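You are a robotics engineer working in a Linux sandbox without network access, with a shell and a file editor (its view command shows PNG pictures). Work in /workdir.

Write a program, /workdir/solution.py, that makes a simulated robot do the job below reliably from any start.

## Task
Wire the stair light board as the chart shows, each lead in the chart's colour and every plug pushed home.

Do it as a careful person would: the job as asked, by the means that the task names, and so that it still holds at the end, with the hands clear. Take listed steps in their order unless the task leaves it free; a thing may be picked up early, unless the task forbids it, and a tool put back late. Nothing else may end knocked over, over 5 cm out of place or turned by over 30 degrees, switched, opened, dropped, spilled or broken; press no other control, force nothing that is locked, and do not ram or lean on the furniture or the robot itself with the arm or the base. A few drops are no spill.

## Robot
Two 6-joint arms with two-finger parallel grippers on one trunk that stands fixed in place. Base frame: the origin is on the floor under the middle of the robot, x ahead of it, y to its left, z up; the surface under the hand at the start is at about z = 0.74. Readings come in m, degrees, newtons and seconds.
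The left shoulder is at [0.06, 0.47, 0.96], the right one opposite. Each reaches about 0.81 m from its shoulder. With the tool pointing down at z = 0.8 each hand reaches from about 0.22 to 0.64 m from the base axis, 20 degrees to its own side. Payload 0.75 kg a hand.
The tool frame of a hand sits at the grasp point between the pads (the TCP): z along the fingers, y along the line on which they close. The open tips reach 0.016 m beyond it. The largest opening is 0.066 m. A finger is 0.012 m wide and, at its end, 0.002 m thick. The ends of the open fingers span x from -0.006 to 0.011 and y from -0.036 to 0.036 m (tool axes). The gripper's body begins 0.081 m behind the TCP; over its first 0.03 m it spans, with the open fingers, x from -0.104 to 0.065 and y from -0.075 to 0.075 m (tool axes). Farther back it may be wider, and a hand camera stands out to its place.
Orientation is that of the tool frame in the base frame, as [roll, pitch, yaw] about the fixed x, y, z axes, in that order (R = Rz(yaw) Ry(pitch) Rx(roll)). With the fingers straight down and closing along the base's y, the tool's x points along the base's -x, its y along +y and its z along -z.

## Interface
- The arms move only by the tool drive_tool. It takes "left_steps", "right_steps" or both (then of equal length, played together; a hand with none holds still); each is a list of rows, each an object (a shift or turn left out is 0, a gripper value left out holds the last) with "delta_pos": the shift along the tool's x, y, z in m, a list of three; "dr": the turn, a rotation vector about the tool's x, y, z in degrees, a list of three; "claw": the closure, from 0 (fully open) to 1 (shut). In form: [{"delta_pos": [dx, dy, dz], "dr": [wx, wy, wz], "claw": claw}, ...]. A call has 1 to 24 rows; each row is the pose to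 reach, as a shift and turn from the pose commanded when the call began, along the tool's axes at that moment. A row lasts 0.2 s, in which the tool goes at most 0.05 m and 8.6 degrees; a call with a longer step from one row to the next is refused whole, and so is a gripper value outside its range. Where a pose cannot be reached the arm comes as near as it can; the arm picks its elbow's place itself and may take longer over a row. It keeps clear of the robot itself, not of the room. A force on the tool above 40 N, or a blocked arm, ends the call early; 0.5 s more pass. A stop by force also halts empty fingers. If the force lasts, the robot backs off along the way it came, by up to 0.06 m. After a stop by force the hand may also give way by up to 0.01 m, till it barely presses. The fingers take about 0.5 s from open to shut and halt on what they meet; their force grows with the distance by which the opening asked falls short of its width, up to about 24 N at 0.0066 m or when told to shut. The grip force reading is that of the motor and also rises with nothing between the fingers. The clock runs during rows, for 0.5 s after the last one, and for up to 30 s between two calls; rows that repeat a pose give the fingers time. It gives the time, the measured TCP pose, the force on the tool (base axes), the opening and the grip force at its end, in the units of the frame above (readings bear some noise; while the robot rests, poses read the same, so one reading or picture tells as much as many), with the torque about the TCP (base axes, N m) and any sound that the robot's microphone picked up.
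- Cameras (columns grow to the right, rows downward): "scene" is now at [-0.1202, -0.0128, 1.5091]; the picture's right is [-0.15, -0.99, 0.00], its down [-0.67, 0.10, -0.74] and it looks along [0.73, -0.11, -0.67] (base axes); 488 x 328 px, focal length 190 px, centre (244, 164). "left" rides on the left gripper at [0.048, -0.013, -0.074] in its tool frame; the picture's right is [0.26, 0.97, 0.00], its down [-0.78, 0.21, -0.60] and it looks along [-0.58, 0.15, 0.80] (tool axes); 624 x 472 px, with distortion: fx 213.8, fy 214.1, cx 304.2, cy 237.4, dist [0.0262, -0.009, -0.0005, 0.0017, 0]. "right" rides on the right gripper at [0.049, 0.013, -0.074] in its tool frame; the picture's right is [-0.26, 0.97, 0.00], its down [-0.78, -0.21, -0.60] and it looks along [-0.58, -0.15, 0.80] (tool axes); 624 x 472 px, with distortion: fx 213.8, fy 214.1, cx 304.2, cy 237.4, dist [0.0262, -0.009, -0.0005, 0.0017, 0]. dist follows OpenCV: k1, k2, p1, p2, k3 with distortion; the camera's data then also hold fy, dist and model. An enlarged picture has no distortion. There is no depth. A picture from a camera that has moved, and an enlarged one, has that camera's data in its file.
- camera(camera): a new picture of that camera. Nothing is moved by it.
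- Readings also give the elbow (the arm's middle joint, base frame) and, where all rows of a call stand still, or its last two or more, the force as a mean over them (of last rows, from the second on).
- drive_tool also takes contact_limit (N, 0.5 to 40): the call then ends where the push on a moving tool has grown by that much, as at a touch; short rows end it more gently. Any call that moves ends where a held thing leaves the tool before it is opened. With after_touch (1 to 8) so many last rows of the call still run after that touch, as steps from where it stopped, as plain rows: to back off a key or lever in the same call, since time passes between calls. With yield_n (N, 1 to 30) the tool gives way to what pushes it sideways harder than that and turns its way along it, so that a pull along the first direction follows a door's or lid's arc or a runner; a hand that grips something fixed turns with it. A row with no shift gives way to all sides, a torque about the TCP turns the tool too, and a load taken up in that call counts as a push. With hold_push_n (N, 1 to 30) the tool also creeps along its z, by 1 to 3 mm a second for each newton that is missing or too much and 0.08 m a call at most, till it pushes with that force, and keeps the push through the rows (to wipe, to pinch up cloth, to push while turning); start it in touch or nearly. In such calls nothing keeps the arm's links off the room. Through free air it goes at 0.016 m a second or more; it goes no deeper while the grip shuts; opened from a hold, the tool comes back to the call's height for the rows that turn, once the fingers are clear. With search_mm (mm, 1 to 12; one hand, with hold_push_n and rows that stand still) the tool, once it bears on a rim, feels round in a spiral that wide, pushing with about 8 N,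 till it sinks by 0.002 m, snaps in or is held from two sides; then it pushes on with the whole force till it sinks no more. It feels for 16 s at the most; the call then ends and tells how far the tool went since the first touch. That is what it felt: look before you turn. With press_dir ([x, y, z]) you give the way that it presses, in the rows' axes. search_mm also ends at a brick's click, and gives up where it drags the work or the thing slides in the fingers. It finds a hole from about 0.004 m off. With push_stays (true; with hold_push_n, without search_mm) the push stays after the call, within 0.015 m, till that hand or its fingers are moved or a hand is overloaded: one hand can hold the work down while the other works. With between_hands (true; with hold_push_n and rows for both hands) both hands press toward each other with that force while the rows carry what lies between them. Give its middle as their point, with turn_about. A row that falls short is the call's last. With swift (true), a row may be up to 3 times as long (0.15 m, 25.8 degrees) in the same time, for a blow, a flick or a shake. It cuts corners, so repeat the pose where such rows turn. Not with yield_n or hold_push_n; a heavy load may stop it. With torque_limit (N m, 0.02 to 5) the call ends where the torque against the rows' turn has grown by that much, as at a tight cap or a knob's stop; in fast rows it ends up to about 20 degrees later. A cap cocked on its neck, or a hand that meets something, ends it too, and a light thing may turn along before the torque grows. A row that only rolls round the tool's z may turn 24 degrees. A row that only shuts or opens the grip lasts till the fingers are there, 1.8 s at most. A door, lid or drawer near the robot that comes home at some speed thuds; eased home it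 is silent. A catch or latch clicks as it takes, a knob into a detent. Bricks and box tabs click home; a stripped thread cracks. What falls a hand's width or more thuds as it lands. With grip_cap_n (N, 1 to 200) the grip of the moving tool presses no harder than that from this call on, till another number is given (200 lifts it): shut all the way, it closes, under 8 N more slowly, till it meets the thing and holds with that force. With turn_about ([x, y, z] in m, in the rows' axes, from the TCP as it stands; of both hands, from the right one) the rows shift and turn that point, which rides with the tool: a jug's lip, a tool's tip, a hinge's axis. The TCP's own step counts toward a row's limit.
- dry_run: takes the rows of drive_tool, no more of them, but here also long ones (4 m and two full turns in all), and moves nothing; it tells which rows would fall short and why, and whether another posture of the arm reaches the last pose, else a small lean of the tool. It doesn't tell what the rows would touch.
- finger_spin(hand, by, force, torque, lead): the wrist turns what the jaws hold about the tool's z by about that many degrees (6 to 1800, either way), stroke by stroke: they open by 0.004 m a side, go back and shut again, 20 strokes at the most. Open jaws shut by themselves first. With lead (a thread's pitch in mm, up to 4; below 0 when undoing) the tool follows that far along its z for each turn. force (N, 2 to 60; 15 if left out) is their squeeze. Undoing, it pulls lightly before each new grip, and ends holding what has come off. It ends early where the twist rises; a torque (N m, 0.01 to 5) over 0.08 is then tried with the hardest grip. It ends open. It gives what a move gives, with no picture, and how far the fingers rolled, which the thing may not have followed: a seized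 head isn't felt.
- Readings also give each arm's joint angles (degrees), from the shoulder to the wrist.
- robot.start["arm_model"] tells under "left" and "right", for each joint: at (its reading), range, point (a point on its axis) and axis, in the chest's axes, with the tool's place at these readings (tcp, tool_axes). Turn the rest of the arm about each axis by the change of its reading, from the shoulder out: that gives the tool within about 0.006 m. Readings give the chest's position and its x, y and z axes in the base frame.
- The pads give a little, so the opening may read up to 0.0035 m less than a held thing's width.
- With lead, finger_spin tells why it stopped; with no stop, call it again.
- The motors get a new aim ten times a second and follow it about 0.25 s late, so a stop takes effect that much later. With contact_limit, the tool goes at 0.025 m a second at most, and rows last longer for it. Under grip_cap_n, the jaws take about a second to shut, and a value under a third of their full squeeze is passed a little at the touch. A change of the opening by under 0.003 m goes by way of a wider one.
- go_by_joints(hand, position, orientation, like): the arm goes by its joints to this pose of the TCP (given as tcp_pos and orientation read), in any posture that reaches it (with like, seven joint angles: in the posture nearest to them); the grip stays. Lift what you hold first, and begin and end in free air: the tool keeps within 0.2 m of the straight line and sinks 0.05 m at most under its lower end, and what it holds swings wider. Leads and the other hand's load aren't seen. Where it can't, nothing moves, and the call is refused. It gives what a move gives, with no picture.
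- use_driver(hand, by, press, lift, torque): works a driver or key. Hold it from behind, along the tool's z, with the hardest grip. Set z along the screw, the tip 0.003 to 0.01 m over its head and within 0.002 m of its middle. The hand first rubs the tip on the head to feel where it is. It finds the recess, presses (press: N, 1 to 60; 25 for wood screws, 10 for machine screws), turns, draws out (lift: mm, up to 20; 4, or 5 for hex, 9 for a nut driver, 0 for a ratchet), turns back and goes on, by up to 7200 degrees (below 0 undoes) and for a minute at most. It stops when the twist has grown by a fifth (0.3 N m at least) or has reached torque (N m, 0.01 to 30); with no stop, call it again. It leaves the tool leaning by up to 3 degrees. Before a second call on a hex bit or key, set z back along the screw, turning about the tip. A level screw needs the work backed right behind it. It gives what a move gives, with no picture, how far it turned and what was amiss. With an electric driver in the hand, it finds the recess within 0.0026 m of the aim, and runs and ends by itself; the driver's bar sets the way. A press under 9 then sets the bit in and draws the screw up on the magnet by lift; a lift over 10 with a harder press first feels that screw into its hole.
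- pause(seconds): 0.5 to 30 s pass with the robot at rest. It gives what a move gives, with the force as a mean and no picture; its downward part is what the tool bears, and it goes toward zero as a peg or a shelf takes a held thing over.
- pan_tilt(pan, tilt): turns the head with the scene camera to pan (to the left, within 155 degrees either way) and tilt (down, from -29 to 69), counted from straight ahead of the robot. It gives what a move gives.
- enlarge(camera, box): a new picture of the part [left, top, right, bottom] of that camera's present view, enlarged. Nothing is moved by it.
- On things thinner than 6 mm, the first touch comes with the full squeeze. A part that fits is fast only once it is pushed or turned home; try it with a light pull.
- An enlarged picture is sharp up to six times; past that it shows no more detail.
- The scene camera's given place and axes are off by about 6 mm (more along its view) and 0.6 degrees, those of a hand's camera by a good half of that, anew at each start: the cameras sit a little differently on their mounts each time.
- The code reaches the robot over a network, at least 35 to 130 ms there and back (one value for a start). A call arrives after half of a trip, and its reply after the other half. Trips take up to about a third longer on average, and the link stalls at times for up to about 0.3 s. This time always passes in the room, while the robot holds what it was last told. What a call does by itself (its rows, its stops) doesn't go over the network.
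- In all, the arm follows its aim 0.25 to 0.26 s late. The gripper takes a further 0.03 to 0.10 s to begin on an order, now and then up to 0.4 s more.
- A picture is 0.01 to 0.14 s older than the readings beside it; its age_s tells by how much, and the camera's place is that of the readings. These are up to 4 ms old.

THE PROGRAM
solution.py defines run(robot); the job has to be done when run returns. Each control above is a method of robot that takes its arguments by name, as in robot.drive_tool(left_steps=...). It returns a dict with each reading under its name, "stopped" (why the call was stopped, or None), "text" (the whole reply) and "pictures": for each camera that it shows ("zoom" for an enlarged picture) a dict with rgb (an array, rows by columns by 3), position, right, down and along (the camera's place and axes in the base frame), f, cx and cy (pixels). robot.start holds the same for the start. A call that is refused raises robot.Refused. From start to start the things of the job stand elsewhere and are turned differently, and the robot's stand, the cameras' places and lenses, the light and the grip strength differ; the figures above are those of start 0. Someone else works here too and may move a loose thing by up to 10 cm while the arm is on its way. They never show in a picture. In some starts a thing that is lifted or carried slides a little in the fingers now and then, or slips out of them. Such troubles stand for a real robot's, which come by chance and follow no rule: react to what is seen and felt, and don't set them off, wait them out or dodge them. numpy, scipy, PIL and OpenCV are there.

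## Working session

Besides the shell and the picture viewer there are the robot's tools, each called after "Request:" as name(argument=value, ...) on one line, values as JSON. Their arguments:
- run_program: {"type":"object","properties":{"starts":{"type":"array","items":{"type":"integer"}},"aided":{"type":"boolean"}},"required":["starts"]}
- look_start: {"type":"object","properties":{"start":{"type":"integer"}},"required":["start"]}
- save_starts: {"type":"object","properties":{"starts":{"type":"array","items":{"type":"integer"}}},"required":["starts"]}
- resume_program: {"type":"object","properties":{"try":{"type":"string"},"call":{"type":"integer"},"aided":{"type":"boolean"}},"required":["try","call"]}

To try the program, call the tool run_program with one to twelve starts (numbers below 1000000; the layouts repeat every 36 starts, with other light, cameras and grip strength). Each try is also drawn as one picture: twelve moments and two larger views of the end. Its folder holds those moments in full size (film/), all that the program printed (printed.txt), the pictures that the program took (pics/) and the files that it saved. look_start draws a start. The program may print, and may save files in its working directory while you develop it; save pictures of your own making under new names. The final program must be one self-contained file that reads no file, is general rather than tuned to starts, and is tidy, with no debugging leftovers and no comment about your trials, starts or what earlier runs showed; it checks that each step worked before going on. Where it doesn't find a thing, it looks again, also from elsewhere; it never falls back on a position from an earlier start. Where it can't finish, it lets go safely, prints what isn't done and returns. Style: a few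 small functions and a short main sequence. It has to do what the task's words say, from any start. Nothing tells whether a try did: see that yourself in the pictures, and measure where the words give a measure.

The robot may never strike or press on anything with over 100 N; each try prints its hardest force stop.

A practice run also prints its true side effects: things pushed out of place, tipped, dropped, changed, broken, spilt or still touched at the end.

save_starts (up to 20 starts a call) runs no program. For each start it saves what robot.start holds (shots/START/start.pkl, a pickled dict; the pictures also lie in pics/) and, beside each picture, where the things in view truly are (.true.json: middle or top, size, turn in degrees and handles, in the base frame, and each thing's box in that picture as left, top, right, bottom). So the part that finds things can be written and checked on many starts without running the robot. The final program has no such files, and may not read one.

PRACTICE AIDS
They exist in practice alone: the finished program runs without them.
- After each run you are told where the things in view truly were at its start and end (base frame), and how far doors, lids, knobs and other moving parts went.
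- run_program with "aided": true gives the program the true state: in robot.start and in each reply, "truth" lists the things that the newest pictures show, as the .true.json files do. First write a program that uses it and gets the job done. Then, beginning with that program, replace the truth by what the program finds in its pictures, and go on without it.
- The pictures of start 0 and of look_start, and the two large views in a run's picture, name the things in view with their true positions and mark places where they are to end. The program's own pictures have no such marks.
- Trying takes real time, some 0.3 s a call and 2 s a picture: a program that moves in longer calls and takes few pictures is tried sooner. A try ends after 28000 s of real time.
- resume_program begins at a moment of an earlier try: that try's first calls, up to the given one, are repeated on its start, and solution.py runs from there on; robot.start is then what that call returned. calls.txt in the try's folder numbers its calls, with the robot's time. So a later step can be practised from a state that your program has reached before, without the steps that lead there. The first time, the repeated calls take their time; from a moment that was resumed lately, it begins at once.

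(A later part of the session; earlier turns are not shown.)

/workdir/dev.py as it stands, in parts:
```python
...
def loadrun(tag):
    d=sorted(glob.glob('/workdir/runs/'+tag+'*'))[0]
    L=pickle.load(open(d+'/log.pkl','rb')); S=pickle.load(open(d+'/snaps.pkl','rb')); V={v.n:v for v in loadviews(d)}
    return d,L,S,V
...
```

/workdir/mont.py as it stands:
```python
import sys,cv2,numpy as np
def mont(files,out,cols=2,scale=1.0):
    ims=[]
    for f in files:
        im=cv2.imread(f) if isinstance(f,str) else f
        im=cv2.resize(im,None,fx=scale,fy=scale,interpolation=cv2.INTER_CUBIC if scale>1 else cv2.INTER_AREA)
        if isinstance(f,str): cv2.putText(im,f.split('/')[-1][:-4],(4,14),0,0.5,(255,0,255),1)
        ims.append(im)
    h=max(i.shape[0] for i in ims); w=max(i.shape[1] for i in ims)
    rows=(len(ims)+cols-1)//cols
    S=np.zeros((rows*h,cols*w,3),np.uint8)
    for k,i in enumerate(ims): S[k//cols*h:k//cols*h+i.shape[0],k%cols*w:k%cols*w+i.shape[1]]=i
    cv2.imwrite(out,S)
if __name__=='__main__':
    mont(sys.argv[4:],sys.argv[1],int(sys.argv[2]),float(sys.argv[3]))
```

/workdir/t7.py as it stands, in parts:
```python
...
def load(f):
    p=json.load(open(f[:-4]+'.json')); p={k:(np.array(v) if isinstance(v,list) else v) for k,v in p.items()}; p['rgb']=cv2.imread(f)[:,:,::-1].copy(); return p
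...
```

```bash
cd /workdir && cat odd.sh brief.sh seg.py t25.py t33.py show.py dev.py; sed -n '/^\[3[0-9][0-9]\]/p;/^\[4[0-9][0-9]\]/p' runs/026_start17/notes.txt | cut -c1-220
```

```text
for s in "$@"; do echo "== $s"; sh brief.sh $s | grep -vE "pushed True 1[2-6]|calibrated" | awk '{ if ($2=="PLAN" && $3+0<9 && $3!="NONE") next; if ($2=="LANDED" && $3!="None") next; print}' | cut -c1-135; done
grep -E "PLAN|LANDED|TROUBLE|STOPPED|FETCH|LAY AGAIN|PRESS|PUT DOWN|DRAW CLEAR|pushed|MOVED|calibrated|HEARD (thud|pop)" runs/$1/notes.txt | sed 's/array(//g; s/np.float64//g; s/; the commanded.*//' | cut -c1-150
import sys,re,glob
d=glob.glob('/workdir/runs/'+sys.argv[1]+'*')[0]
for r in sys.argv[2:]:
    a,b=map(int,r.split('-')); print('--',r)
    for l in open(d+'/notes.txt'):
        m=re.match(r'\[(\d+)\]',l)
        if m and a<=int(m[1])<=b: print(l.rstrip().replace('array(','').replace('np.float64','')[:190])
exec(open('dev.py').read())
tag=sys.argv[1]; d,L,S,V=loadrun(tag); st,sc=state(S)
for rng in sys.argv[2:]:
    a,b=map(int,rng.split('-')); print('---',rng)
    for n in range(a,b+1):
        name,k,r,cmd=L[n-1]
        h=[x for x in HANDS if x+'_steps' in k]
        if not h: print(n,name); continue
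        h=h[0]; off=st['arms'][h]['offsets']
        q=np.radians(np.delete(r[h+'_joint angles'],2)); P=forward(h,q+off)@inv(forward(h,q))@rpose(r,h)
        c=L[min(n,len(L)-1)][3][h]
        print(n,h[0],len(k[h+'_steps']),'pad',(apply(inv(sc.board)@P,PAD)*1000).round(),'F',np.round(r[h+'_force']),'q',np.degrees(q).round(),'lag',np.degrees(q-c).round(1),'w',r[h+'_width'],(r['stopped'] or '')[:60],'OOR' if 'out of reach' in r['text'] else '')
exec(open('dev.py').read())
ims=[]
for a in sys.argv[1:]:
    tag,ns=a.split(':'); d=glob.glob('runs/'+tag)[0]; V=loadviews(d)
    ims+=[label(v.rgb[:,:,::-1],tag[4:]+' %d'%v.n) for v in V if v.n in map(int,ns.split(','))]
sheet(ims,'v/a.png',3,600)
exec(open('/workdir/dev.py').read())
d=glob.glob('/workdir/runs/'+sys.argv[1]+'*')[0]; V=loadviews(d)
if len(sys.argv)<3: print([v.n for v in V])
else:
    ns=[int(x) for x in sys.argv[2].split(',')]; cols=int(sys.argv[3]) if len(sys.argv)>3 else 3; w=int(sys.argv[4]) if len(sys.argv)>4 else 500
    sheet([label(v.rgb[:,:,::-1],v.n) for v in V if v.n in ns],'/workdir/v/a.png',cols,w)
import json,pickle,glob,sys,os,time
for _f in sorted(glob.glob('/workdir/src/[a-h]_*.py')): exec(compile(open(_f).read(),_f,'exec'))
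from mont import mont
np.set_printoptions(precision=4,suppress=True,linewidth=200)
def loadpic(f):
    p=json.load(open(f[:-4]+'.json')); p={k:(np.array(v) if isinstance(v,list) else v) for k,v in p.items()}; p['rgb']=cv2.imread(f)[:,:,::-1].copy(); return p
def loadview(f):
    p=loadpic(f); return View(p,camera_pose(p))
def draw(view,plugs,k=2,im=None):
    if im is None: im=cv2.resize(view.rgb[:,:,::-1],None,fx=k,fy=k,interpolation=cv2.INTER_CUBIC)
    for plug in plugs:
        o,n=silhouette(view,plug); px=view.project(plug.middle+o)
        for u in np.r_[px,view.project(plug.tip[None]),view.project((plug.middle-plug.way*(BODY/2+0.01))[None])]:
            if np.abs(u).max()<5000: cv2.circle(im,tuple(np.round((u+0.5)*k-0.5).astype(int)),1,(0,255,0),-1)
    return im
def loadviews(d):
    out=[]
    for n,j,pose,f,c in pickle.load(open(d+'/views.pkl','rb')):
        v=View.__new__(View); v.rgb=cv2.imdecode(j,1); v.pose=pose; v.f=f; v.centre=c; v.n=n; out.append(v)
    return out
def sheet(ims,name,cols=3,w=624):
    ims=[cv2.resize(i,(w,int(w*i.shape[0]/i.shape[1])),interpolation=cv2.INTER_AREA) for i in ims]
    h=max(i.shape[0] for i in ims); S=np.zeros((h*((len(ims)+cols-1)//cols),w*cols,3),np.uint8)
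    for k,i in enumerate(ims): S[h*(k//cols):h*(k//cols)+i.shape[0],w*(k%cols):w*(k%cols)+w]=i
    cv2.imwrite(name,S)
def label(im,t):
    im=np.ascontiguousarray(im); cv2.putText(im,str(t),(5,int(im.shape[1]/25)),0,im.shape[1]/800,(255,0,255),max(1,im.shape[1]//400)); return im
def jac(hand,q):
    P=forward(hand,q); J=np.zeros((6,6))
    for j in range(6):
        Q=forward(hand,q+1e-5*np.eye(6)[j]); J[:3,j]=(Q[:3,3]-P[:3,3])/1e-5; J[3:,j]=turn_of(Q[:3,:3]@P[:3,:3].T)/1e-5
    return J
def rpose(r,h): return frame(r[h+'_tcp_pos'],Rotation.from_euler('xyz',r[h+'_orientation'],degrees=True).as_matrix())

def toolpose(d,n,hand,snapf):
    st=pickle.load(open(snapf,'rb'))['arms'][hand]; L=pickle.load(open(d+'/log.pkl','rb'))
    r=[l[2] for l in L[:n] if hand+'_tcp_pos' in l[2]][-1]; q=np.radians(np.delete(r[hand+'_joint angles'],2))
    return forward(hand,q+st['offsets'])@inv(forward(hand,q))@rpose(r,hand)
def loadrun(tag):
    d=sorted(glob.glob('/workdir/runs/'+tag+'*'))[0]
    L=pickle.load(open(d+'/log.pkl','rb')); S=pickle.load(open(d+'/snaps.pkl','rb')); V={v.n:v for v in loadviews(d)}
    return d,L,S,V
def rich(x):
    if isinstance(x, tuple): return tuple(map(rich, x[1])) if x[0] == 'tuple' else globals()[x[0]](*map(rich, x[1]))
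    if isinstance(x, list): return [rich(y) for y in x]
    if isinstance(x, dict): return {k: rich(v) for k, v in x.items()}
    return x
def state(S,n=None):
    k=max([k for k in S if n is None or k<=n] or [min(S)]); st=rich(pickle.loads(S[k])); sc=Scene.__new__(Scene); sc.__dict__.update(st['scene']); return st,sc
def tool_of(st,L,v):
    h=L[v.n-1][1]['camera']; a=st['arms'][h]; return h,v.pose@inv(a['camera']@a['mount'])
[300] held [ 4.6 -0.1 13.9] th 70 piv [ 3.2 -2.5] [0.95, 0.29, 0.91] TRUE d[5. 0. 0.] z0.812 tilt 21/20
[300] socket [ 0.1 -0.4 -1. ] 1.0 tip [-0.1  0.1 12.2]
[301] over [ 1.5 -0.5  3.4] [-0.9  0.5 -0. ]
[302] set in [ 2.1 -2.6 -0.1] TRUE d[4. 1. 1.] z0.800 tilt 21/19
[303] set in [ 2.2 -2.6 -0.1] TRUE d[4. 1. 1.] z0.800 tilt 21/19
[304] set in [ 0.9 -0.3 -1.9] TRUE d[4. 1. 1.] z0.798 tilt 21/19
[309] vaulted -0.2
[310] held [ 2.9  0.3 14.1] th 46 piv [ 2.8 -2.4] [0.95, 0.93, 0.93, 0.6, 0.58, 0.64] TRUE d[ 6.  1. -0.] z0.794 tilt 5/3
[310] stood [ 1.7 -0.5 -8. ] 3.0
[311] push 1 [ 0.8 -0.3 22.9] 8.8 [-7.3, 6.4, 9.3] TRUE d[ 7. -0. -1.] z0.794 tilt 4/2
[312] push 4 [ 1.1 -0.3 22.4] 9.4 [-6.7, 7.7, 12.5] TRUE d[ 7. -0. -0.] z0.793 tilt 3/2
[313] HEARD snap
[313] push 8 [ 1.2 -0.6 18.4] 13.4 [-2.8, 3.1, 10.0] TRUE d[ 7.  1. -0.] z0.789 tilt 3/2
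[314] pushed True 13.9
[322] board 0.89 0.0 
[325] snap 6 loose 6 standing 6 home t 519.1
[325] PLAN 7.0 right [ 0.436 -0.349  0.746] th70 g0 (0.4) -> lamp N b55 sw0 (6.4) L[16. -4.]
[328] locate [-1.7 -0.7  1.7] [-0.95 -0.3  -0.02] 0.98 TRUE d[-161.  -93.    2.] z0.746 tilt 90/89
[330] at grasp [0.5 0.9 0.3]
[331] gripped 0.0111 [ 6.8  0.  12.4] th 70 piv [ 4.7 -0.3]
[334] hang ([[]], 'mate side', np.float64(41.8), 'trail', np.float64(-11.0))
[337] held [ 6.2 -0.8 13.7] th 70 piv [ 4.6 -1.7] [0.86, 0.86, 0.86] TRUE d[   4. -111.   22.] z0.789 tilt 1/15
[337] socket [-0.1  0.6 -1. ] 1.0 tip [ 1.4 -0.8 10.9]
[339] over [-0.1  1.6  2.8] [-0.6 -0.8 -0. ]
[340] set in [ 1.1  1.6 -1.2] TRUE d[   3. -108.   11.] z0.789 tilt 1/15
[341] set in [ 1.2  1.6 -1.5] TRUE d[   3. -108.   11.] z0.789 tilt 1/14
[342] set in [ 0.8  1.5 -1.9] TRUE d[   2. -108.   10.] z0.789 tilt 1/14
[346] vaulted 0.5
[347] held [ 4.6 -0.8 14.3] th 53 piv [ 4.  -1.8] [0.82, 0.83, 0.83, 0.82, 0.8, 0.8] TRUE d[  -2. -114.    6.] z0.789 tilt 1/2
[347] stood [ 0.7  1.3 -6.8] 2.0
[348] push 1 [-0.1  1.3 26.1] 6.9 [-5.0, -6.7, 6.3] TRUE d[  -2. -113.    6.] z0.789 tilt 1/1
[349] push 4 [ 0.2  1.1 25. ] 8.0 [-5.2, -6.8, 11.2] TRUE d[  -2. -113.    5.] z0.789 tilt 1/1
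[350] HEARD snap
[350] push 8 [ 0.4  0.9 19.8] 13.2 [-1.7, -1.8, 11.6] TRUE d[  -2. -114.    0.] z0.789 tilt 1/1
[351] pushed True 13.4
[359] board 0.84 0.0 
[362] snap 5 loose 7 standing 7 home t 582.6
[362] LANDED (array([19.3, 91.1,  6. ]), np.float64(194.5), np.float64(93.0))
[362] LAY AGAIN 7.8 right [0.441 0.001 0.792] th35 g90 (0.1) -> supply N b40 sw-30 (7.6) L[118. -25.]
[365] locate [ 0.1  0.4 -0.2] [ 0.   -0.01 -1.  ] 0.69 TRUE d[  -2. -115.    0.] z0.789 tilt 1/0
[367] at grasp [ 0.8 -0.4 -0.5]
[368] gripped 0.0108 [ 5.2 -0.  14. ] th 35 piv [4.5 0.2]
[369] pull 0 [-0.4 -0.1  0.1] [6.8, 7.9, -10.9]
[370] pull 12 [-1.  -0.2  0.1] [14.2, 15.8, -21.2]
[371] pull 22 [-0.8  0.   1.3] [12.7, 16.9, -28.2]
[372] pull 27 [-0.7  0.1  1.6] [13.9, 19.4, -31.9]
[373] STOPPED stopped in row 1 (right hand): the force on the tool passed its limit at 40 N (the readings are from after the stop); the commanded pose is now the measured one
[373] pull 30 [-0.9 -0.2  2.6] [0.2, -0.1, 0.7]
[374] pull 15 [-1.   0.   2.4] [17.0, 22.2, -27.3]
[375] STOPPED stopped in row 2 (right hand): the force on the tool passed its limit at 40 N (the readings are from after the stop); the commanded pose is now the measured one
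[375] pull 32 [-1.  -0.1  2.9] [0.9, -0.2, -1.0]
[376] pull 15 [-0.9 -0.1  2.7] [12.6, 17.9, -27.6]
[377] STOPPED stopped in row 2 (right hand): the force on the tool passed its limit at 40 N (the readings are from after the stop); the commanded pose is now the measured one
[377] pull 34 [-0.7 -0.1  3.7] [0.5, 0.6, 0.2]
[377] TROUBLE the plug does not come out
[378] pull 0 [-0.8 -1.  -0.1] [6.4, 8.1, -17.7]
[379] pull 4 [-1.1 -0.9  0.1] [9.2, 10.0, -20.6]
[380] pull 10 [-1.1 -0.8  0.4] [11.1, 14.2, -21.5]
[381] pull 14 [-0.5 -0.5  2. ] [6.8, 10.5, -23.5]
[389] board 0.84 0.0 
[392] snap 5 loose 7 standing 6 home t 625.2
[392] PRESS 0.3 left [0.441 0.001 0.792] th40 g90 (0.3)
[396] locate [ 4.5 -1.   3.9] [ 0.   -0.04 -1.  ] 0.47 TRUE d[   2. -116.    4.] z0.789 tilt 0/2
[396] TROUBLE the blue plug is not where it was seen
[401] board 0.84 0.0 
[404] snap 5 loose 7 standing 6 home t 641.3
[404] PRESS 0.3 left [0.441 0.001 0.792] th35 g90 (0.3)
[407] locate [ 2.1 -0.5  4.4] [-0.05 -0.01 -1.  ] 0.52 TRUE d[  -0. -116.    5.] z0.789 tilt 0/3
[407] TROUBLE the blue plug is not where it was seen
[412] board 0.84 0.0 
[415] snap 5 loose 7 standing 6 home t 655.8
[415] PRESS 0.3 right [0.441 0.001 0.792] th40 g90 (0.3)
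[418] locate [ 0.5 -0.1  7.9] [-0.03 -0.   -1.  ] 0.36 TRUE d[  -2. -115.    8.] z0.789 tilt 0/1
[418] TROUBLE the blue plug is not where it was seen
[423] board 0.84 0.0 
[426] snap 5 loose 7 standing 6 home t 669.5
[426] PRESS 0.4 left [0.441 0.001 0.792] th45 g90 (0.4)
[430] locate [ 3.6 -0.6  3. ] [-0.01 -0.04 -1.  ] 0.43 TRUE d[   2. -116.    3.] z0.789 tilt 0/2
[430] TROUBLE the blue plug is not where it was seen
[435] board 0.84 0.0 
[438] snap 5 loose 7 standing 6 home t 686.6
[438] PRESS 0.4 right [0.441 0.001 0.792] th40 g90 (0.4)
[442] locate [-0.1  0.3  7.4] [-0.01 -0.02 -1.  ] 0.34 TRUE d[  -2. -115.    8.] z0.789 tilt 0/1
[442] TROUBLE the blue plug is not where it was seen
[447] board 0.84 0.0 
[450] CRASH Traceback (most recent call last):
```

```bash
cd /workdir && python3 show.py 026_start17 | tr ',' '\n' | awk '$1>325' | tr '\n' ' '; python3 t33.py 026_start17:337,347,365,396,407,418,357,358,359
```

```text
[5  328  337  347  357  358  359  360  361  362  365  387  388  389  390  391  392  396  399  400  401  402  403  404  407  410  411  412  413  414  415  418  421  422  423  424  425  426  430  433  434  435  436  437  438  442  445  446  447  448  449  450] 
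```

View /workdir/v/a.png

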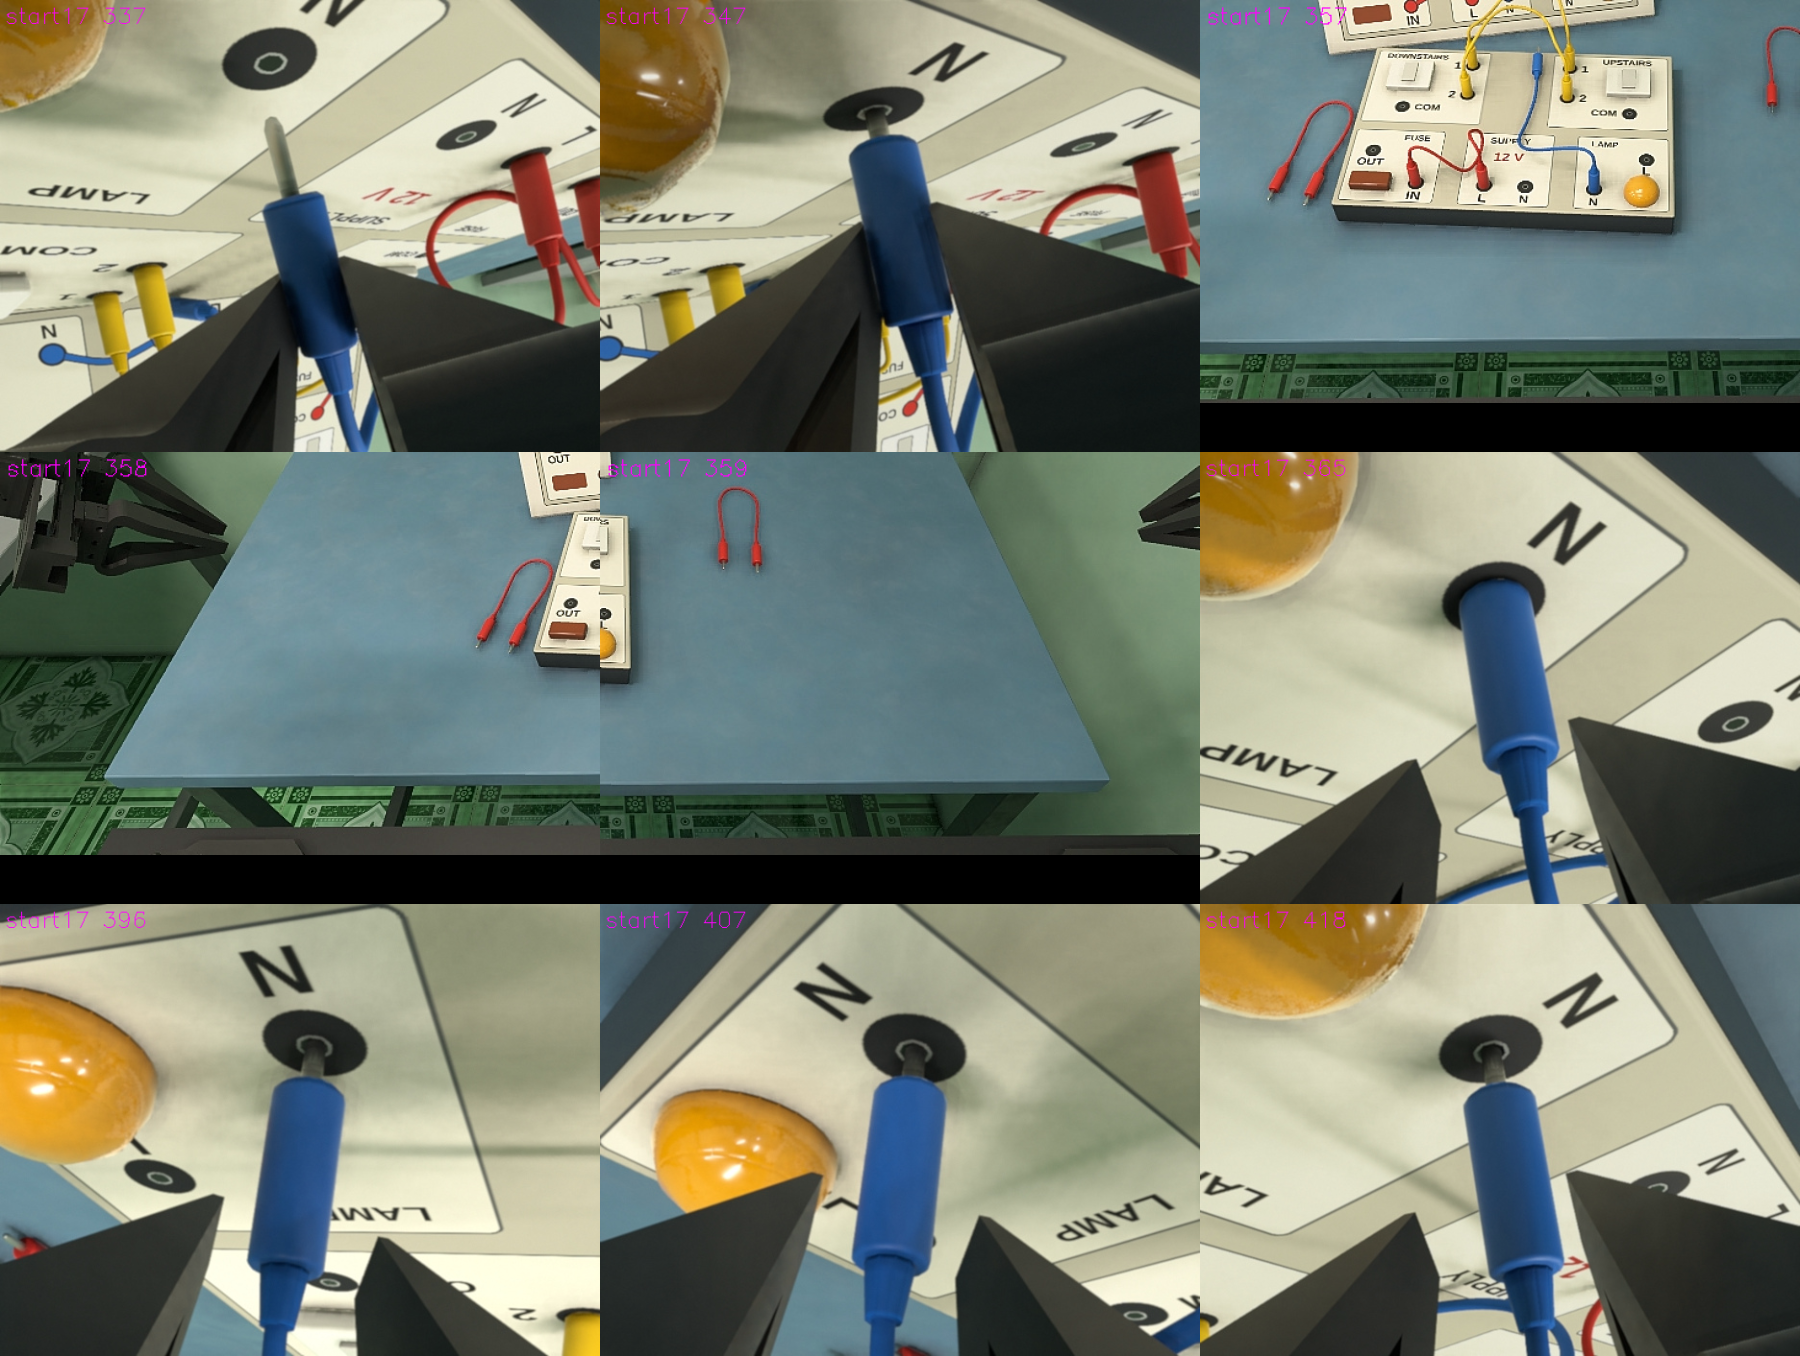

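```bash
cd /workdir && for d in runs/02[1-6]*; do if grep -q "LAY AGAIN" $d/notes.txt 2>/dev/null; then echo == $d; grep -A14 "LAY AGAIN" $d/notes.txt | grep -E "LAY AGAIN|pull|locate|TROUBLE|HEARD" | cut -c1-120; fi; done; cat t40.py
```

```text
== runs/021_start0
[230] LAY AGAIN 1.8 left [0.512 0.058 0.79 ] th40 g90 (0.1) -> downstairs COM b40 sw0 (1.7) L[-35. -43.]
[233] locate [ 1.3 -0.4  0.2] [-0.  0. -1.] 0.97 TRUE d[-0. -3. -1.] z0.789 tilt 1/0
[237] pull 0 [-0.3  0.1  0.1] [9.4, -9.8, -9.7]
[238] pull 12 [-1.1  0.2  0.8] [11.6, -10.6, -21.3]
[239] pull 22 [-0.8 -0.1  1.8] [12.8, -11.8, -29.1]
[240] pull 27 [-0.8 -0.1  2.1] [14.3, -12.9, -32.0]
[241] pull 30 [-0.7 -0.   2.6] [14.9, -11.7, -34.9]
[241] TROUBLE the plug does not come out
[242] pull 0 [0.1 0.  0.2] [-2.1, 1.7, -0.4]
[243] pull 4 [-0.3  0.5  0.5] [11.5, -10.4, -19.6]
[244] pull 10 [-0.6  0.7  0.7] [14.3, -12.6, -25.9]
[245] pull 14 [-0.6  0.5  1. ] [14.8, -12.8, -28.3]
[308] LAY AGAIN 1.8 left [0.512 0.058 0.79 ] th40 g90 (0.1) -> downstairs COM b40 sw0 (1.7) L[-35. -43.]
[311] locate [ 1.7 -0.6  0.2] [-0.03  0.02 -1.  ] 0.94 TRUE d[ 0. -3. -1.] z0.789 tilt 1/2
[316] pull 0 [-0.8  0.2  0.2] [5.2, -5.9, -14.3]
[317] pull 12 [-1.2 -0.   0.6] [13.7, -12.0, -22.3]
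[318] pull 22 [-0.9  0.1  1.5] [13.5, -11.9, -30.4]
[319] pull 27 [-0.8  0.2  1.9] [-2.2, 1.9, -0.7]
[320] pull 30 [-0.7 -0.2  2.2] [-2.2, 1.5, -0.2]
[320] TROUBLE the plug does not come out
[321] pull 0 [-0.3  0.3  0.2] [8.9, -8.2, -16.8]
[322] pull 4 [-0.5  0.3  0.5] [14.1, -10.5, -18.4]
[323] pull 10 [-0.6  0.3  1.3] [12.5, -10.2, -22.2]
[355] LAY AGAIN 1.8 left [0.512 0.058 0.79 ] th40 g90 (0.1) -> downstairs COM b40 sw0 (1.7) L[-35. -43.]
[358] locate [ 2.3 -1.2  0.6] [-0.02  0.01 -1.  ] 0.96 TRUE d[ 1. -4. -1.] z0.789 tilt 1/1
[363] pull 0 [-0.1  0.2  0.3] [13.0, -10.5, -16.4]
[364] pull 12 [-0.7 -0.1  0.7] [15.5, -13.4, -25.8]
[365] pull 22 [-0.5 -0.   1.1] [-0.6, 0.6, -2.3]
[366] pull 27 [-0.4  0.1  1.6] [-1.0, 0.1, -0.9]
[367] pull 30 [-0.5 -0.1  2. ] [-1.2, 2.2, -0.4]
[367] TROUBLE the plug does not come out
[368] pull 0 [-0.1  0.2  0.4] [8.7, -7.9, -16.5]
[369] pull 4 [-0.3  0.3  0.6] [15.9, -14.2, -19.4]
== runs/021_start16
[300] LAY AGAIN 4.2 left [0.266 0.09  0.791] th35 g90 (0.3) -> fuse OUT b35 sw-15 (3.9) L[-47.   6.]
[304] locate [ 0.7 -0.   0.3] [-0.01  0.02 -1.  ] 0.97 TRUE d[-2.  3.  0.] z0.789 tilt 1/2
[306] locate [ 0. -0.  0.] [-0.02  0.03 -1.  ] 0.96 TRUE d[-2.  3.  0.] z0.789 tilt 1/2
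[310] pull 0 [0.1 0.8 0.3] [8.4, -10.1, -15.3]
[311] HEARD pop
[311] pull 12 [ 1.3 -2.9 17.5] [0.2, 0.2, -3.6]
[358] LAY AGAIN 2.0 left [0.267 0.115 0.791] th35 g90 (0.4) -> fuse OUT b35 sw-15 (1.7) L[-45.   2.]
[362] locate [0.5 0.1 0.5] [-0.01  0.02 -1.  ] 0.97 TRUE d[-2.  3.  1.] z0.788 tilt 0/1
[366] pull 0 [-0.1  0.8  1.6] [9.0, -12.9, -14.4]
[367] HEARD pop
[367] pull 12 [ 1.5 -1.8 15.6] [0.9, -1.8, -4.5]
[372] TROUBLE the red plug was not made out between the fingers
[373] pull 0 [ 0.9 -1.3  7.8] [3.4, -7.2, -4.1]
[374] pull 4 [ 0.2 -1.1 18.8] [3.3, -5.9, -3.1]
== runs/021_start7
[399] LAY AGAIN 1.6 left [0.383 0.138 0.791] th40 g90 (0.1) -> fuse IN b40 sw0 (1.5) L[ 17. -60.]
[402] locate [ 0.6 -0.3  0.2] [-0.04  0.03 -1.  ] 0.94 TRUE d[-2.  1. -0.] z0.789 tilt 1/3
[410] pull 0 [-1.1  0.9  0.7] [9.1, -7.9, -17.3]
[411] HEARD pop
[411] pull 12 [ 2.8 -2.6 19.9] [1.6, -1.4, -5.8]
== runs/021_start8
[447] LAY AGAIN 3.8 left [0.438 0.175 0.791] th40 g90 (0.2) -> fuse IN b40 sw0 (3.6) L[  3. -27.]
[450] locate [ 1.1 -3.7 -0.3] [-0.  0. -1.] 0.94 TRUE d[ 1. -2.  0.] z0.788 tilt 0/0
[460] pull 0 [-0.1 -0.7  9.6] [3.9, 0.7, -10.0]
[461] HEARD pop
[461] pull 12 [  4.  -19.6  49.5] [-0.4, -3.1, -6.4]
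[462] TROUBLE the left hand fell short of its aim
[463] pull 0 [ 3.3 -3.6 23.7] [-0.9, -1.6, -6.3]
[477] locate [-1.8  0.3 -0. ] [-0.98  0.19 -0.  ] 0.93 TRUE d[ 0. -0.  0.] z0.782 tilt 90/90
[485] TROUBLE the fingers did not get round the plug
== runs/023_start0
[503] LAY AGAIN 12.0 left [0.512 0.057 0.789] th30 g90 (0.3) -> downstairs COM b30 sw0 (11.7) L[-19.  -6.]
[507] locate [ 2.2 -0.4  0.8] [-0.03 -0.01 -1.  ] 0.98 TRUE d[-0. -4. -3.] z0.790 tilt 1/2
[513] pull 0 [-0.2  0.4  0.1] [9.0, -8.7, -10.0]
[514] pull 12 [-0.8  1.1  1. ] [10.2, -9.1, -20.5]
[515] pull 22 [-0.8  1.1  1.3] [16.3, -13.6, -27.4]
[516] pull 27 [-0.6  1.1  1.8] [18.2, -14.4, -29.7]
[517] pull 30 [ 1.2 -0.3  5.1] [18.2, -14.9, -28.8]
[518] pull 15 [ 1.3 -0.6  5.7] [1.4, -1.3, -1.4]
[519] HEARD pop
[519] pull 32 [ 16.6 -13.6  91.4] [1.1, -1.8, -4.7]
== runs/023_start16
[458] LAY AGAIN 3.7 right [ 0.351 -0.186  0.793] th40 g90 (0.1) -> upstairs COM b35 sw-30 (3.5) L[244.  35.]
[462] locate [ 0.4 -0.1 -0.2] [-0.02 -0.01 -1.  ] 0.98 TRUE d[-1.  3.  1.] z0.789 tilt 0/1
[466] pull 0 [-0.7 -0.3  0.9] [6.6, 6.9, -16.1]
[467] HEARD pop
[467] pull 12 [ 0.1  0.1 11.9] [1.4, 0.0, -8.3]
[468] pull 22 [10.9  9.  39.8] [-1.3, 0.0, -7.4]
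== runs/023_start22
[341] LAY AGAIN 8.3 left [0.298 0.036 0.791] th30 g90 (0.4) -> fuse IN b30 sw0 (7.9) L[-138.   19.]
[345] locate [ 0.4  0.3 -0.7] [ 0.  0. -1.] 0.98 TRUE d[-2. -2. -2.] z0.789 tilt 1/0
[349] pull 0 [-0.4  0.6  0.2] [4.1, -8.6, -15.5]
[350] HEARD pop
[350] pull 12 [ 0.3 -0.2 10.2] [2.5, -5.4, -9.3]
[351] pull 22 [  6.6 -12.7  47.3] [-0.7, 0.5, -6.4]
[377] LAY AGAIN 7.3 left [0.298 0.036 0.791] th30 g90 (0.4) -> fuse IN b30 sw0 (6.9) L[-138.   19.]
[381] locate [ 0.7 -0.1 -0.6] [-0.01  0.01 -1.  ] 0.9 TRUE d[-2. -2. -0.] z0.788 tilt 0/1
[386] pull 0 [-0.5  0.5  0.1] [3.6, -6.8, -12.8]
[387] pull 12 [-0.6  1.3  3.2] [4.1, -8.6, -18.3]
[388] HEARD pop
[388] pull 22 [ 5.4 -9.6 37. ] [-0.9, -0.5, -5.6]
== runs/023_start8
[676] LAY AGAIN 37.1 left [0.568 0.133 0.792] th35 g90 (12.3) -> downstairs 2 b35 sw15 (24.8) L[-22. 153.]
[680] locate [ 0.3 -0.1 -0.7] [ 0.  0. -1.] 0.85 TRUE d[ 1. -2.  0.] z0.789 tilt 0/0
[686] pull 0 [-0.4  0.   0.2] [10.4, -7.9, -11.5]
[687] pull 12 [-0.9  0.4  0.5] [12.0, -7.8, -21.4]
[688] pull 22 [-0.6  0.2  1.2] [11.5, -9.4, -27.0]
[689] pull 27 [-0.5 -0.1  1.9] [16.3, -12.9, -29.8]
[690] pull 30 [-0.5 -0.4  3.1] [17.3, -12.5, -31.8]
[691] pull 15 [-0.1 -0.3  3.5] [1.4, -1.2, -1.0]
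[692] pull 32 [-0.2 -0.2  3.6] [1.7, -0.8, -0.5]
[693] pull 15 [-0.1 -0.3  3.6] [1.3, -0.3, 0.6]
== runs/024_start25
[253] LAY AGAIN 1.7 left [0.339 0.025 0.79 ] th30 g90 (0.3) -> fuse IN b30 sw0 (1.4) L[  8. -36.]
[256] locate [-0.1 -0.4 -0.4] [ 0.01  0.   -1.  ] 0.98 TRUE d[ 2.  3. -2.] z0.789 tilt 1/1
[260] pull 0 [-0.5  0.5  0.2] [4.1, -7.1, -13.8]
[261] pull 12 [-0.3  0.6  1.4] [8.5, -11.9, -20.7]
[262] pull 22 [-0.3  0.6  1.9] [10.2, -16.4, -29.2]
[263] pull 27 [-0.3  0.2  2.7] [7.9, -10.9, -32.5]
[264] pull 30 [-0.1  0.   3.2] [9.2, -14.9, -34.8]
[265] pull 15 [0.1 0.1 3.6] [9.4, -14.2, -24.9]
[266] pull 32 [ 1.4 -1.4  6.1] [8.8, -13.5, -33.2]
[267] HEARD pop
[267] pull 15 [ 3.7 -5.8 27.7] [4.1, -7.3, -4.0]
== runs/026_start14
[240] LAY AGAIN 4.0 left [0.293 0.072 0.791] th40 g90 (0.3) -> supply L b30 sw15 (3.6) L[-118.  -24.]
[244] locate [-0.1 -0.7 -0.4] [-0.02  0.05 -1.  ] 0.91 TRUE d[ 2.  1. -0.] z0.789 tilt 1/3
[246] locate [ 1.1  0.2 -0.2] [-0.01  0.02 -1.  ] 0.98 TRUE d[ 3.  1. -1.] z0.789 tilt 1/2
[251] pull 0 [-0.9  1.  -0. ] [3.8, -5.1, -12.9]
[252] pull 12 [-0.8  1.   3.8] [5.1, -8.0, -16.6]
[253] HEARD pop
[253] pull 22 [  6.3 -12.   36.3] [-0.8, 0.3, -6.0]
[276] LAY AGAIN 2.9 left [ 0.297 -0.001  0.791] th30 g90 (0.2) -> fuse IN b40 sw-15 (2.5) L[  8. -37.]
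[279] locate [ 0.7  0.  -0.7] [-0.01  0.02 -1.  ] 0.97 TRUE d[2. 2. 0.] z0.788 tilt 0/1
[283] pull 0 [-0.8  0.4  0. ] [3.7, -6.9, -10.8]
[284] pull 12 [-1.4  0.6  2.1] [3.7, -9.1, -21.8]
[285] pull 22 [-1.  -0.8  5. ] [3.8, -9.1, -25.2]
[286] pull 27 [-0.7 -1.3  6.2] [9.8, -19.3, -30.2]
[287] pull 30 [-0.4 -2.2  7.3] [8.9, -22.8, -31.4]
[288] HEARD pop
[288] pull 15 [ 3.2 -8.9 36.5] [3.1, -6.4, -4.5]
== runs/026_start17
[362] LAY AGAIN 7.8 right [0.441 0.001 0.792] th35 g90 (0.1) -> supply N b40 sw-30 (7.6) L[118. -25.]
[365] locate [ 0.1  0.4 -0.2] [ 0.   -0.01 -1.  ] 0.69 TRUE d[  -2. -115.    0.] z0.789 tilt 1/0
[369] pull 0 [-0.4 -0.1  0.1] [6.8, 7.9, -10.9]
[370] pull 12 [-1.  -0.2  0.1] [14.2, 15.8, -21.2]
[371] pull 22 [-0.8  0.   1.3] [12.7, 16.9, -28.2]
[372] pull 27 [-0.7  0.1  1.6] [13.9, 19.4, -31.9]
[373] pull 30 [-0.9 -0.2  2.6] [0.2, -0.1, 0.7]
[374] pull 15 [-1.   0.   2.4] [17.0, 22.2, -27.3]
[375] pull 32 [-1.  -0.1  2.9] [0.9, -0.2, -1.0]
[376] pull 15 [-0.9 -0.1  2.7] [12.6, 17.9, -27.6]
== runs/026_start26
[292] LAY AGAIN 3.1 left [0.395 0.077 0.794] th30 g90 (0.3) -> fuse IN b30 sw0 (2.8) L[ 18. -67.]
[295] locate [ 0.3 -0.6 -0. ] [-0.02  0.03 -1.  ] 0.97 TRUE d[ 7. -5.  2.] z0.789 tilt 1/2
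[302] pull 0 [-0.8  1.6  0.4] [5.9, -6.3, -6.6]
[303] pull 12 [-1.3  1.2  3. ] [2.6, -3.6, -19.3]
[304] HEARD pop
[304] pull 22 [ 7.6 -6.6 39.5] [1.0, -0.6, -4.9]
== runs/026_start27
[421] LAY AGAIN 5.2 left [0.384 0.023 0.791] th30 g90 (0.2) -> downstairs 2 b30 sw0 (5.0) L[55. 24.]
[424] locate [ 0.2 -0.4 -0.1] [-0.01  0.01 -1.  ] 0.97 TRUE d[ 3. -4. -1.] z0.789 tilt 0/1
[432] pull 0 [-0.4  1.   0.1] [4.4, -6.3, -5.8]
[433] pull 12 [-0.4  0.9  1. ] [4.5, -5.6, -14.1]
[434] pull 22 [-0.4  0.8  1.3] [9.3, -14.3, -22.4]
[435] pull 27 [-0.1  0.6  2.4] [13.2, -17.9, -30.7]
[436] pull 30 [0.1 0.3 2.9] [11.3, -16.2, -34.1]
[437] pull 15 [-0.4  0.4  3.4] [12.2, -16.1, -22.2]
[438] pull 32 [ 0.5 -0.5  4.6] [11.7, -15.1, -33.8]
[439] pull 15 [ 0.6 -0.3  6.1] [12.3, -16.9, -20.1]
[440] HEARD pop
[440] pull 34 [ 11.  -15.8  68.5] [0.1, -0.7, -6.1]
== runs/026_start31
[250] LAY AGAIN 2.9 right [ 0.403 -0.182  0.789] th45 g90 (0.2) -> supply N b45 sw-15 (2.7) L[100.  -3.]
[253] locate [-0.   1.7 -0.3] [-0.03 -0.02 -1.  ] 0.7 TRUE d[-129.  -41.   -2.] z0.789 tilt 0/2
[258] pull 0 [-0.9 -0.9  0.2] [13.0, 8.3, -19.5]
[259] pull 12 [-0.8 -1.3  2.2] [4.4, 4.7, -22.6]
[260] HEARD pop
[260] pull 22 [ 8.8  7.3 31.3] [0.2, -0.5, -6.7]
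import re,glob,sys,numpy as np
num=lambda s:[float(x) for x in re.findall(r'-?\d+\.?\d*',s)]
rows=[]
for d in sorted(sum((glob.glob('runs/'+t+'*') for t in sys.argv[1:]),[])):
    cur=None
    for l in open(d+'/notes.txt'):
        m=re.match(r'\[(\d+)\] (.*)',l)
        if not m: continue
        n,t=m[1],m[2]
        if t.startswith('PLAN'): plan=t
        if t.startswith('at grasp'): ag=num(t)
        if t.startswith('gripped'): g=num(t); cur=dict(tag=d[5:]+':'+n,ag=ag,g=g,plan=plan,held=[],stood=[],res=[],first=False); rows.append(cur)
        if not cur: continue
        if t.startswith('hang'): cur['first']=True
        if t.startswith('held'): v=num(t.split('TRUE')[0]); cur['held'].append(v[:6]+[max(v[6:])])
        if t.startswith('stood'): cur['stood'].append(num(t))
        if t.startswith('pushed'): cur['res'].append(t[7:])
        if t.startswith('TROUBLE'): cur['res'].append('T:'+t[8:40])
        if t.startswith('snap'): cur=None
ok=0;tot=0
for r in rows:
    if not r['held']: continue
    h=r['held'][0]; good=len(r['stood'])==1 and len(r['res'])==1 and r['res'][0].startswith('True'); tot+=1; ok+=good; r['good']=good
    sock=re.search(r'-> (.*?) \(',r['plan'])
    if not good: print(r['tag'][1:],'1st' if r['first'] else '2nd',sock and sock[1],'ag',r['ag'][2],'g th%.0f %.1f'%(r['g'][4],r['g'][6]),'h y%.1f th%.0f %.1f %.1f s%.2f'%(h[1],h[3],h[4],h[5],h[6]),[s[3] for s in r['stood']],r['res'])
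print(ok,tot)
R=[r for r in rows if r['held']]
for name,f in (('piv',lambda r:r['held'][0][5]),('gpiv',lambda r:r['g'][6]),('dpiv',lambda r:r['held'][0][5]-r['g'][6]),('ag',lambda r:r['ag'][2]),('share',lambda r:r['held'][0][6]),('th',lambda r:r['g'][4])):
    x=np.array([f(r) for r in R]); g=np.array([r['good'] for r in R]); o=np.argsort(x)
    print(name,[('%.1f'%x[p].mean(),'%.2f'%g[p].mean()) for p in np.array_split(o,6)])
```

```bash
cd /workdir && python3 t25.py 026_start17 366-386; python3 - <<'E'
exec(open('dev.py').read())
d,L,S,V=loadrun('026_start17')
print(L[372][2]['text'][:1500])
print([t['name'] for t in L[364][2]['truth']])
E
```

```text
--- 366-386
366 r 2 pad [102. -93.  29.] F [-5. -7.  3.] q [52. 39. 87. -2. 20.  3.] lag [-0.1  0.5  0.5 -0.2  0.7  0.1] w 0.0199  
367 r 2 pad [ 95. -88.  19.] F [-6. -7.  3.] q [52. 42. 85. -2. 20.  4.] lag [-0.1  0.5  0.6 -0.2  0.6  0.4] w 0.0199  
368 r 1 pad [ 94. -89.  19.] F [-4. -5.  6.] q [52. 42. 84. -2. 20.  2.] lag [-0.1  0.5  0.5  0.6  0.4 -0.8] w 0.0108  
369 r 1 pad [ 94. -89.  19.] F [  7.   8. -11.] q [52. 42. 84. -2. 20.  2.] lag [-0.   2.7  0.5  0.1 -0.4  0. ] w 0.0108  
370 r 1 pad [ 94. -90.  19.] F [ 14.  16. -21.] q [52. 42. 84. -2. 20.  3.] lag [ 0.2  4.6  0.6 -0.5  0.2  0.6] w 0.0108  
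371 r 1 pad [ 94. -89.  21.] F [ 13.  17. -28.] q [52. 42. 84. -2. 21.  2.] lag [ 0.1  6.2  1.   0.1  1.  -0.2] w 0.0108  
372 r 1 pad [ 94. -89.  21.] F [ 14.  19. -32.] q [52. 41. 84. -1. 21.  2.] lag [ 0.1  7.1  1.4  0.2  0.9 -0.3] w 0.0108  
373 r 1 pad [ 94. -89.  22.] F [ 0. -0.  1.] q [52. 41. 84. -2. 21.  3.] lag [0. 0. 0. 0. 0. 0.] w 0.0107 stopped in row 1 (right hand): the force on the tool passed  
374 r 3 pad [ 94. -90.  22.] F [ 17.  22. -27.] q [52. 41. 84. -2. 21.  2.] lag [ 0.2  5.3  0.6 -0.1  0.7  0.1] w 0.0107  
375 r 2 pad [ 94. -90.  22.] F [ 1. -0. -1.] q [52. 41. 84. -2. 21.  3.] lag [0. 0. 0. 0. 0. 0.] w 0.0107 stopped in row 2 (right hand): the force on the tool passed  
376 r 3 pad [ 94. -90.  22.] F [ 13.  18. -28.] q [52. 41. 84. -2. 21.  2.] lag [ 0.2  5.2  0.6  0.1  0.6 -0.1] w 0.0107  
377 r 2 pad [ 94. -89.  23.] F [0. 1. 0.] q [52. 41. 84. -2. 21.  2.] lag [0. 0. 0. 0. 0. 0.] w 0.0107 stopped in row 2 (right hand): the force on the tool passed  
378 r 2 pad [ 95. -90.  23.] F [  6.   8. -18.] q [52. 41. 84. -1. 22.  1.] lag [ 0.   2.5  0.4  1.  -0.  -1. ] w 0.0109  
379 r 1 pad [ 95. -90.  23.] F [  9.  10. -21.] q [52. 41. 84. -2. 22.  2.] lag [-0.1  3.2  0.8  0.   0.  -0.1] w 0.0107  
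380 r 1 pad [ 95. -90.  23.] F [ 11.  14. -22.] q [52. 41. 84. -2. 22.  2.] lag [-0.1  4.1  0.6  0.1  0.2 -0.1] w 0.0107  
381 r 1 pad [ 95. -90.  25.] F [  7.  10. -24.] q [52. 41. 84. -2. 22.  3.] lag [0.1 4.8 1.3 0.1 0.5 0.3] w 0.0108  
382 r 3 pad [ 94. -90.  28.] F [ 2.  1. -5.] q [52. 41. 84. -1. 23.  2.] lag [-0.1  0.9  0.2  0.9  0.3 -1. ] w 0.0106  
383 r 1 pad [ 95. -89.  28.] F [ 1.  0. -1.] q [52. 41. 84. -2. 23.  2.] lag [-0.1  0.9  0.2  0.2  0.3 -0.5] w 0.0196  
384 r 3 pad [ 114. -103.   80.] F [ 7.  8. -4.] q [52. 31. 91. -2. 24.  2.] lag [-0.2  1.2 -0.5  0.1 -0.1  0. ] w 0.0196  
385 r 4 pad [ 117. -103.  212.] F [-0.  1. -6.] q [51. 21. 81. -1. 43.  2.] lag [-0.2  0.6  1.2  0.3 -0.5 -0.7] w 0.0196  
386 go_by_joints
time_s: 609.2
left_tcp_pos: [0.2973, 0.4274, 1.0983]
left_orientation: [178.2, 49.5, 113.3]
left_force: [0.1, 0.4, -1.3]
left_wrist_torque: [0.0, -0.01, 0.0]
left_width: 0.0205
left_gripper_force: 0.1
left_joint angles: [-28.8, -31.0, 0.0, 124.8, 49.4, 89.9, -96.5]
left_elbow: [-0.0328, 0.4209, 1.2496]
right_tcp_pos: [0.433, -0.003, 0.8061]
right_orientation: [-179.9, 33.5, -129.5]
right_force: [0.2, -0.1, 0.7]
right_wrist_torque: [0.06, 0.07, -0.01]
right_width: 0.0107
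right_gripper_force: 24.9
right_joint angles: [51.6, 41.3, 0.0, 83.9, -2.1, 21.4, 2.9]
right_elbow: [0.2135, -0.2788, 1.145]
right joints allow a turn about the tool's z of: [170.0, -180.0]
chest position: [0.0001, -0.0001, 0.9598]
chest axes: [[1.0, 0.0, 0.0], [0.0, 1.0, 0.0], [0.0, 0.0, 1.0]]
head pan, tilt: [0.0, 50.0]
stops so far: 1, the hardest at 40 N
stopped in row 1 (right hand): the force on the tool passed its limit at 40 N (the readings are from after the stop); the commanded pose is now the measured one
['red lead', 'red plug', 'red plug', 'red lead', 'red plug', 'red plug', 'yellow lead', 'yellow plug', 'yellow plug', 'yellow lead', 'yellow plug', 'yellow plug', 'red lead', 'red plug', 'red plug', 'blue lead']
```

```bash
cd /workdir && sh brief.sh 026_start27; ls runs/026_start27 runs/026_start27/film; python3 - <<'E'
import glob,json,numpy as np
xs=[]
for s in range(36):
    f=glob.glob(f'shots/{s}/pics/*scene.true.json') or glob.glob(f'shots/{s}/*scene.true.json')
    if not f: print(s,'none'); continue
    T=json.load(open(f[0])); T=T if isinstance(T,list) else T.get('things',T)
    b=[t for t in T if 'board' in t['name']][0]
    xs.append((round(b['centre'][0],3) if 'centre' in b else b, s))
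print(sorted(xs))
E
```

```text
[42] calibrated 18 0.28056501705043857 [ 0.3404 -0.0349  0.7757] -89.9870391424028 {'left': ([-0.67, -0.07, -0.37,  3.22, -0.83, -2.97]), [-2.9,  2.8,
[51] PLAN 3.6 left [0.431 0.373 0.746] th70 g0 (0.4) -> fuse IN b40 sw-30 (2.2) L[  5. -31.]
[99] pushed True 14.5
[110] LANDED ([-6.3, 53.4,  6. ]), (167.0), (85.0))
[110] PLAN 2.3 right [ 0.394 -0.029  0.782] th70 g0 (0.4) -> supply L b40 sw30 (0.9)
[137] pushed True 13.4
[148] PLAN 3.7 right [ 0.373 -0.417  0.746] th70 g0 (0.3) -> supply N b40 sw30 (2.3) L[-17.  20.]
[176] pushed True 14.1
[187] LANDED ([-12.2,  66.4,   6. ]), (158.3), (65.0))
[187] PLAN 2.5 right [ 0.407 -0.023  0.782] th70 g0 (0.7) -> lamp N b40 sw30 (0.9)
[235] pushed False 0.3
[249] TROUBLE the blue plug did not go into lamp N
[251] PUT DOWN 8.8 right [ 0.342 -0.089  0.782] th70 g0 (0.8)
[265] LANDED ([ 52.9, -13.1,   6. ]), (81.3), (58.0))
[265] PLAN 3.2 right [ 0.327 -0.088  0.782] th80 g0 (0.1) -> lamp N b35 sw30 (0.8)
[292] pushed True 14.4
[303] PLAN 2.4 right [ 0.271 -0.263  0.746] th70 g0 (0.3) -> upstairs 1 b50 sw15 (1.6) L[-42.  35.]
[333] pushed True 13.0
[344] LANDED ([75.7, 44.8,  6. ]), (50.8), (-63.0))
[344] PLAN 4.4 right [ 0.385 -0.111  0.782] th90 g0 (0.8) -> downstairs 1 b50 sw-30 (1.2)
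[371] pushed True 13.6
[382] PLAN 6.0 left [0.355 0.318 0.746] th70 g0 (0.3) -> downstairs 2 b50 sw-15 (5.2) L[55. 24.]
[410] pushed True 14.5
[421] LANDED ([ 43.9, 180.7, -29.7]), (173.0), (-15.0))
[421] LAY AGAIN 5.2 left [0.384 0.023 0.791] th30 g90 (0.2) -> downstairs 2 b30 sw0 (5.0) L[55. 24.]
[440] HEARD pop
[455] pushed True 14.4
[466] LANDED ([60.6, -3. ,  6. ]), (127.7), (-65.0))
[466] PLAN 13.4 right [ 0.337 -0.095  0.782] th80 g0 (12.1) -> upstairs 2 b55 sw15 (0.6)
[491] pushed True 13.8
[502] PLAN 4.7 left [0.372 0.187 0.746] th80 g0 (0.2) -> downstairs COM b55 sw0 (3.8) L[-230.   80.]
[531] pushed True 13.8
[542] LANDED ([-237.9,  114.9,  -29.7]), (145.5), (-167.0))
[542] PLAN 3.5 left [0.455 0.203 0.746] th90 g8 (0.9) -> fuse OUT b55 sw-30 (1.1)
[578] pushed False 9.1
[589] PRESS 7.0 left [0.295 0.115 0.791] th40 g90 (7.0)
[602] pushed True 14.0
[613] PLAN 4.9 right [ 0.435 -0.331  0.746] th80 g0 (0.1) -> upstairs COM b50 sw0 (3.8) L[230.  79.]
[644] pushed True 13.9
[655] LANDED ([239.8, 104.1, -29.7]), (140.3), (-12.0))
[655] PLAN 3.6 right [ 0.445 -0.275  0.746] th90 g0 (0.1) -> lamp L b40 sw15 (0.7)
[682] pushed True 14.3
runs/026_start27:
calls.txt
film
film.png
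log.pkl
notes.txt
pics
printed.txt
snaps.pkl
solution.py
views.pkl
wall.pkl

runs/026_start27/film:
00_0s.png
01_29s.png
02_52s.png
03_117s.png
04_177s.png
05_237s.png
06_338s.png
07_424s.png
08_612s.png
09_837s.png
10_938s.png
11_1068s.pngTraceback (most recent call last):
  File "<stdin>", line 7, in <module>
IndexError: list index out of range
```

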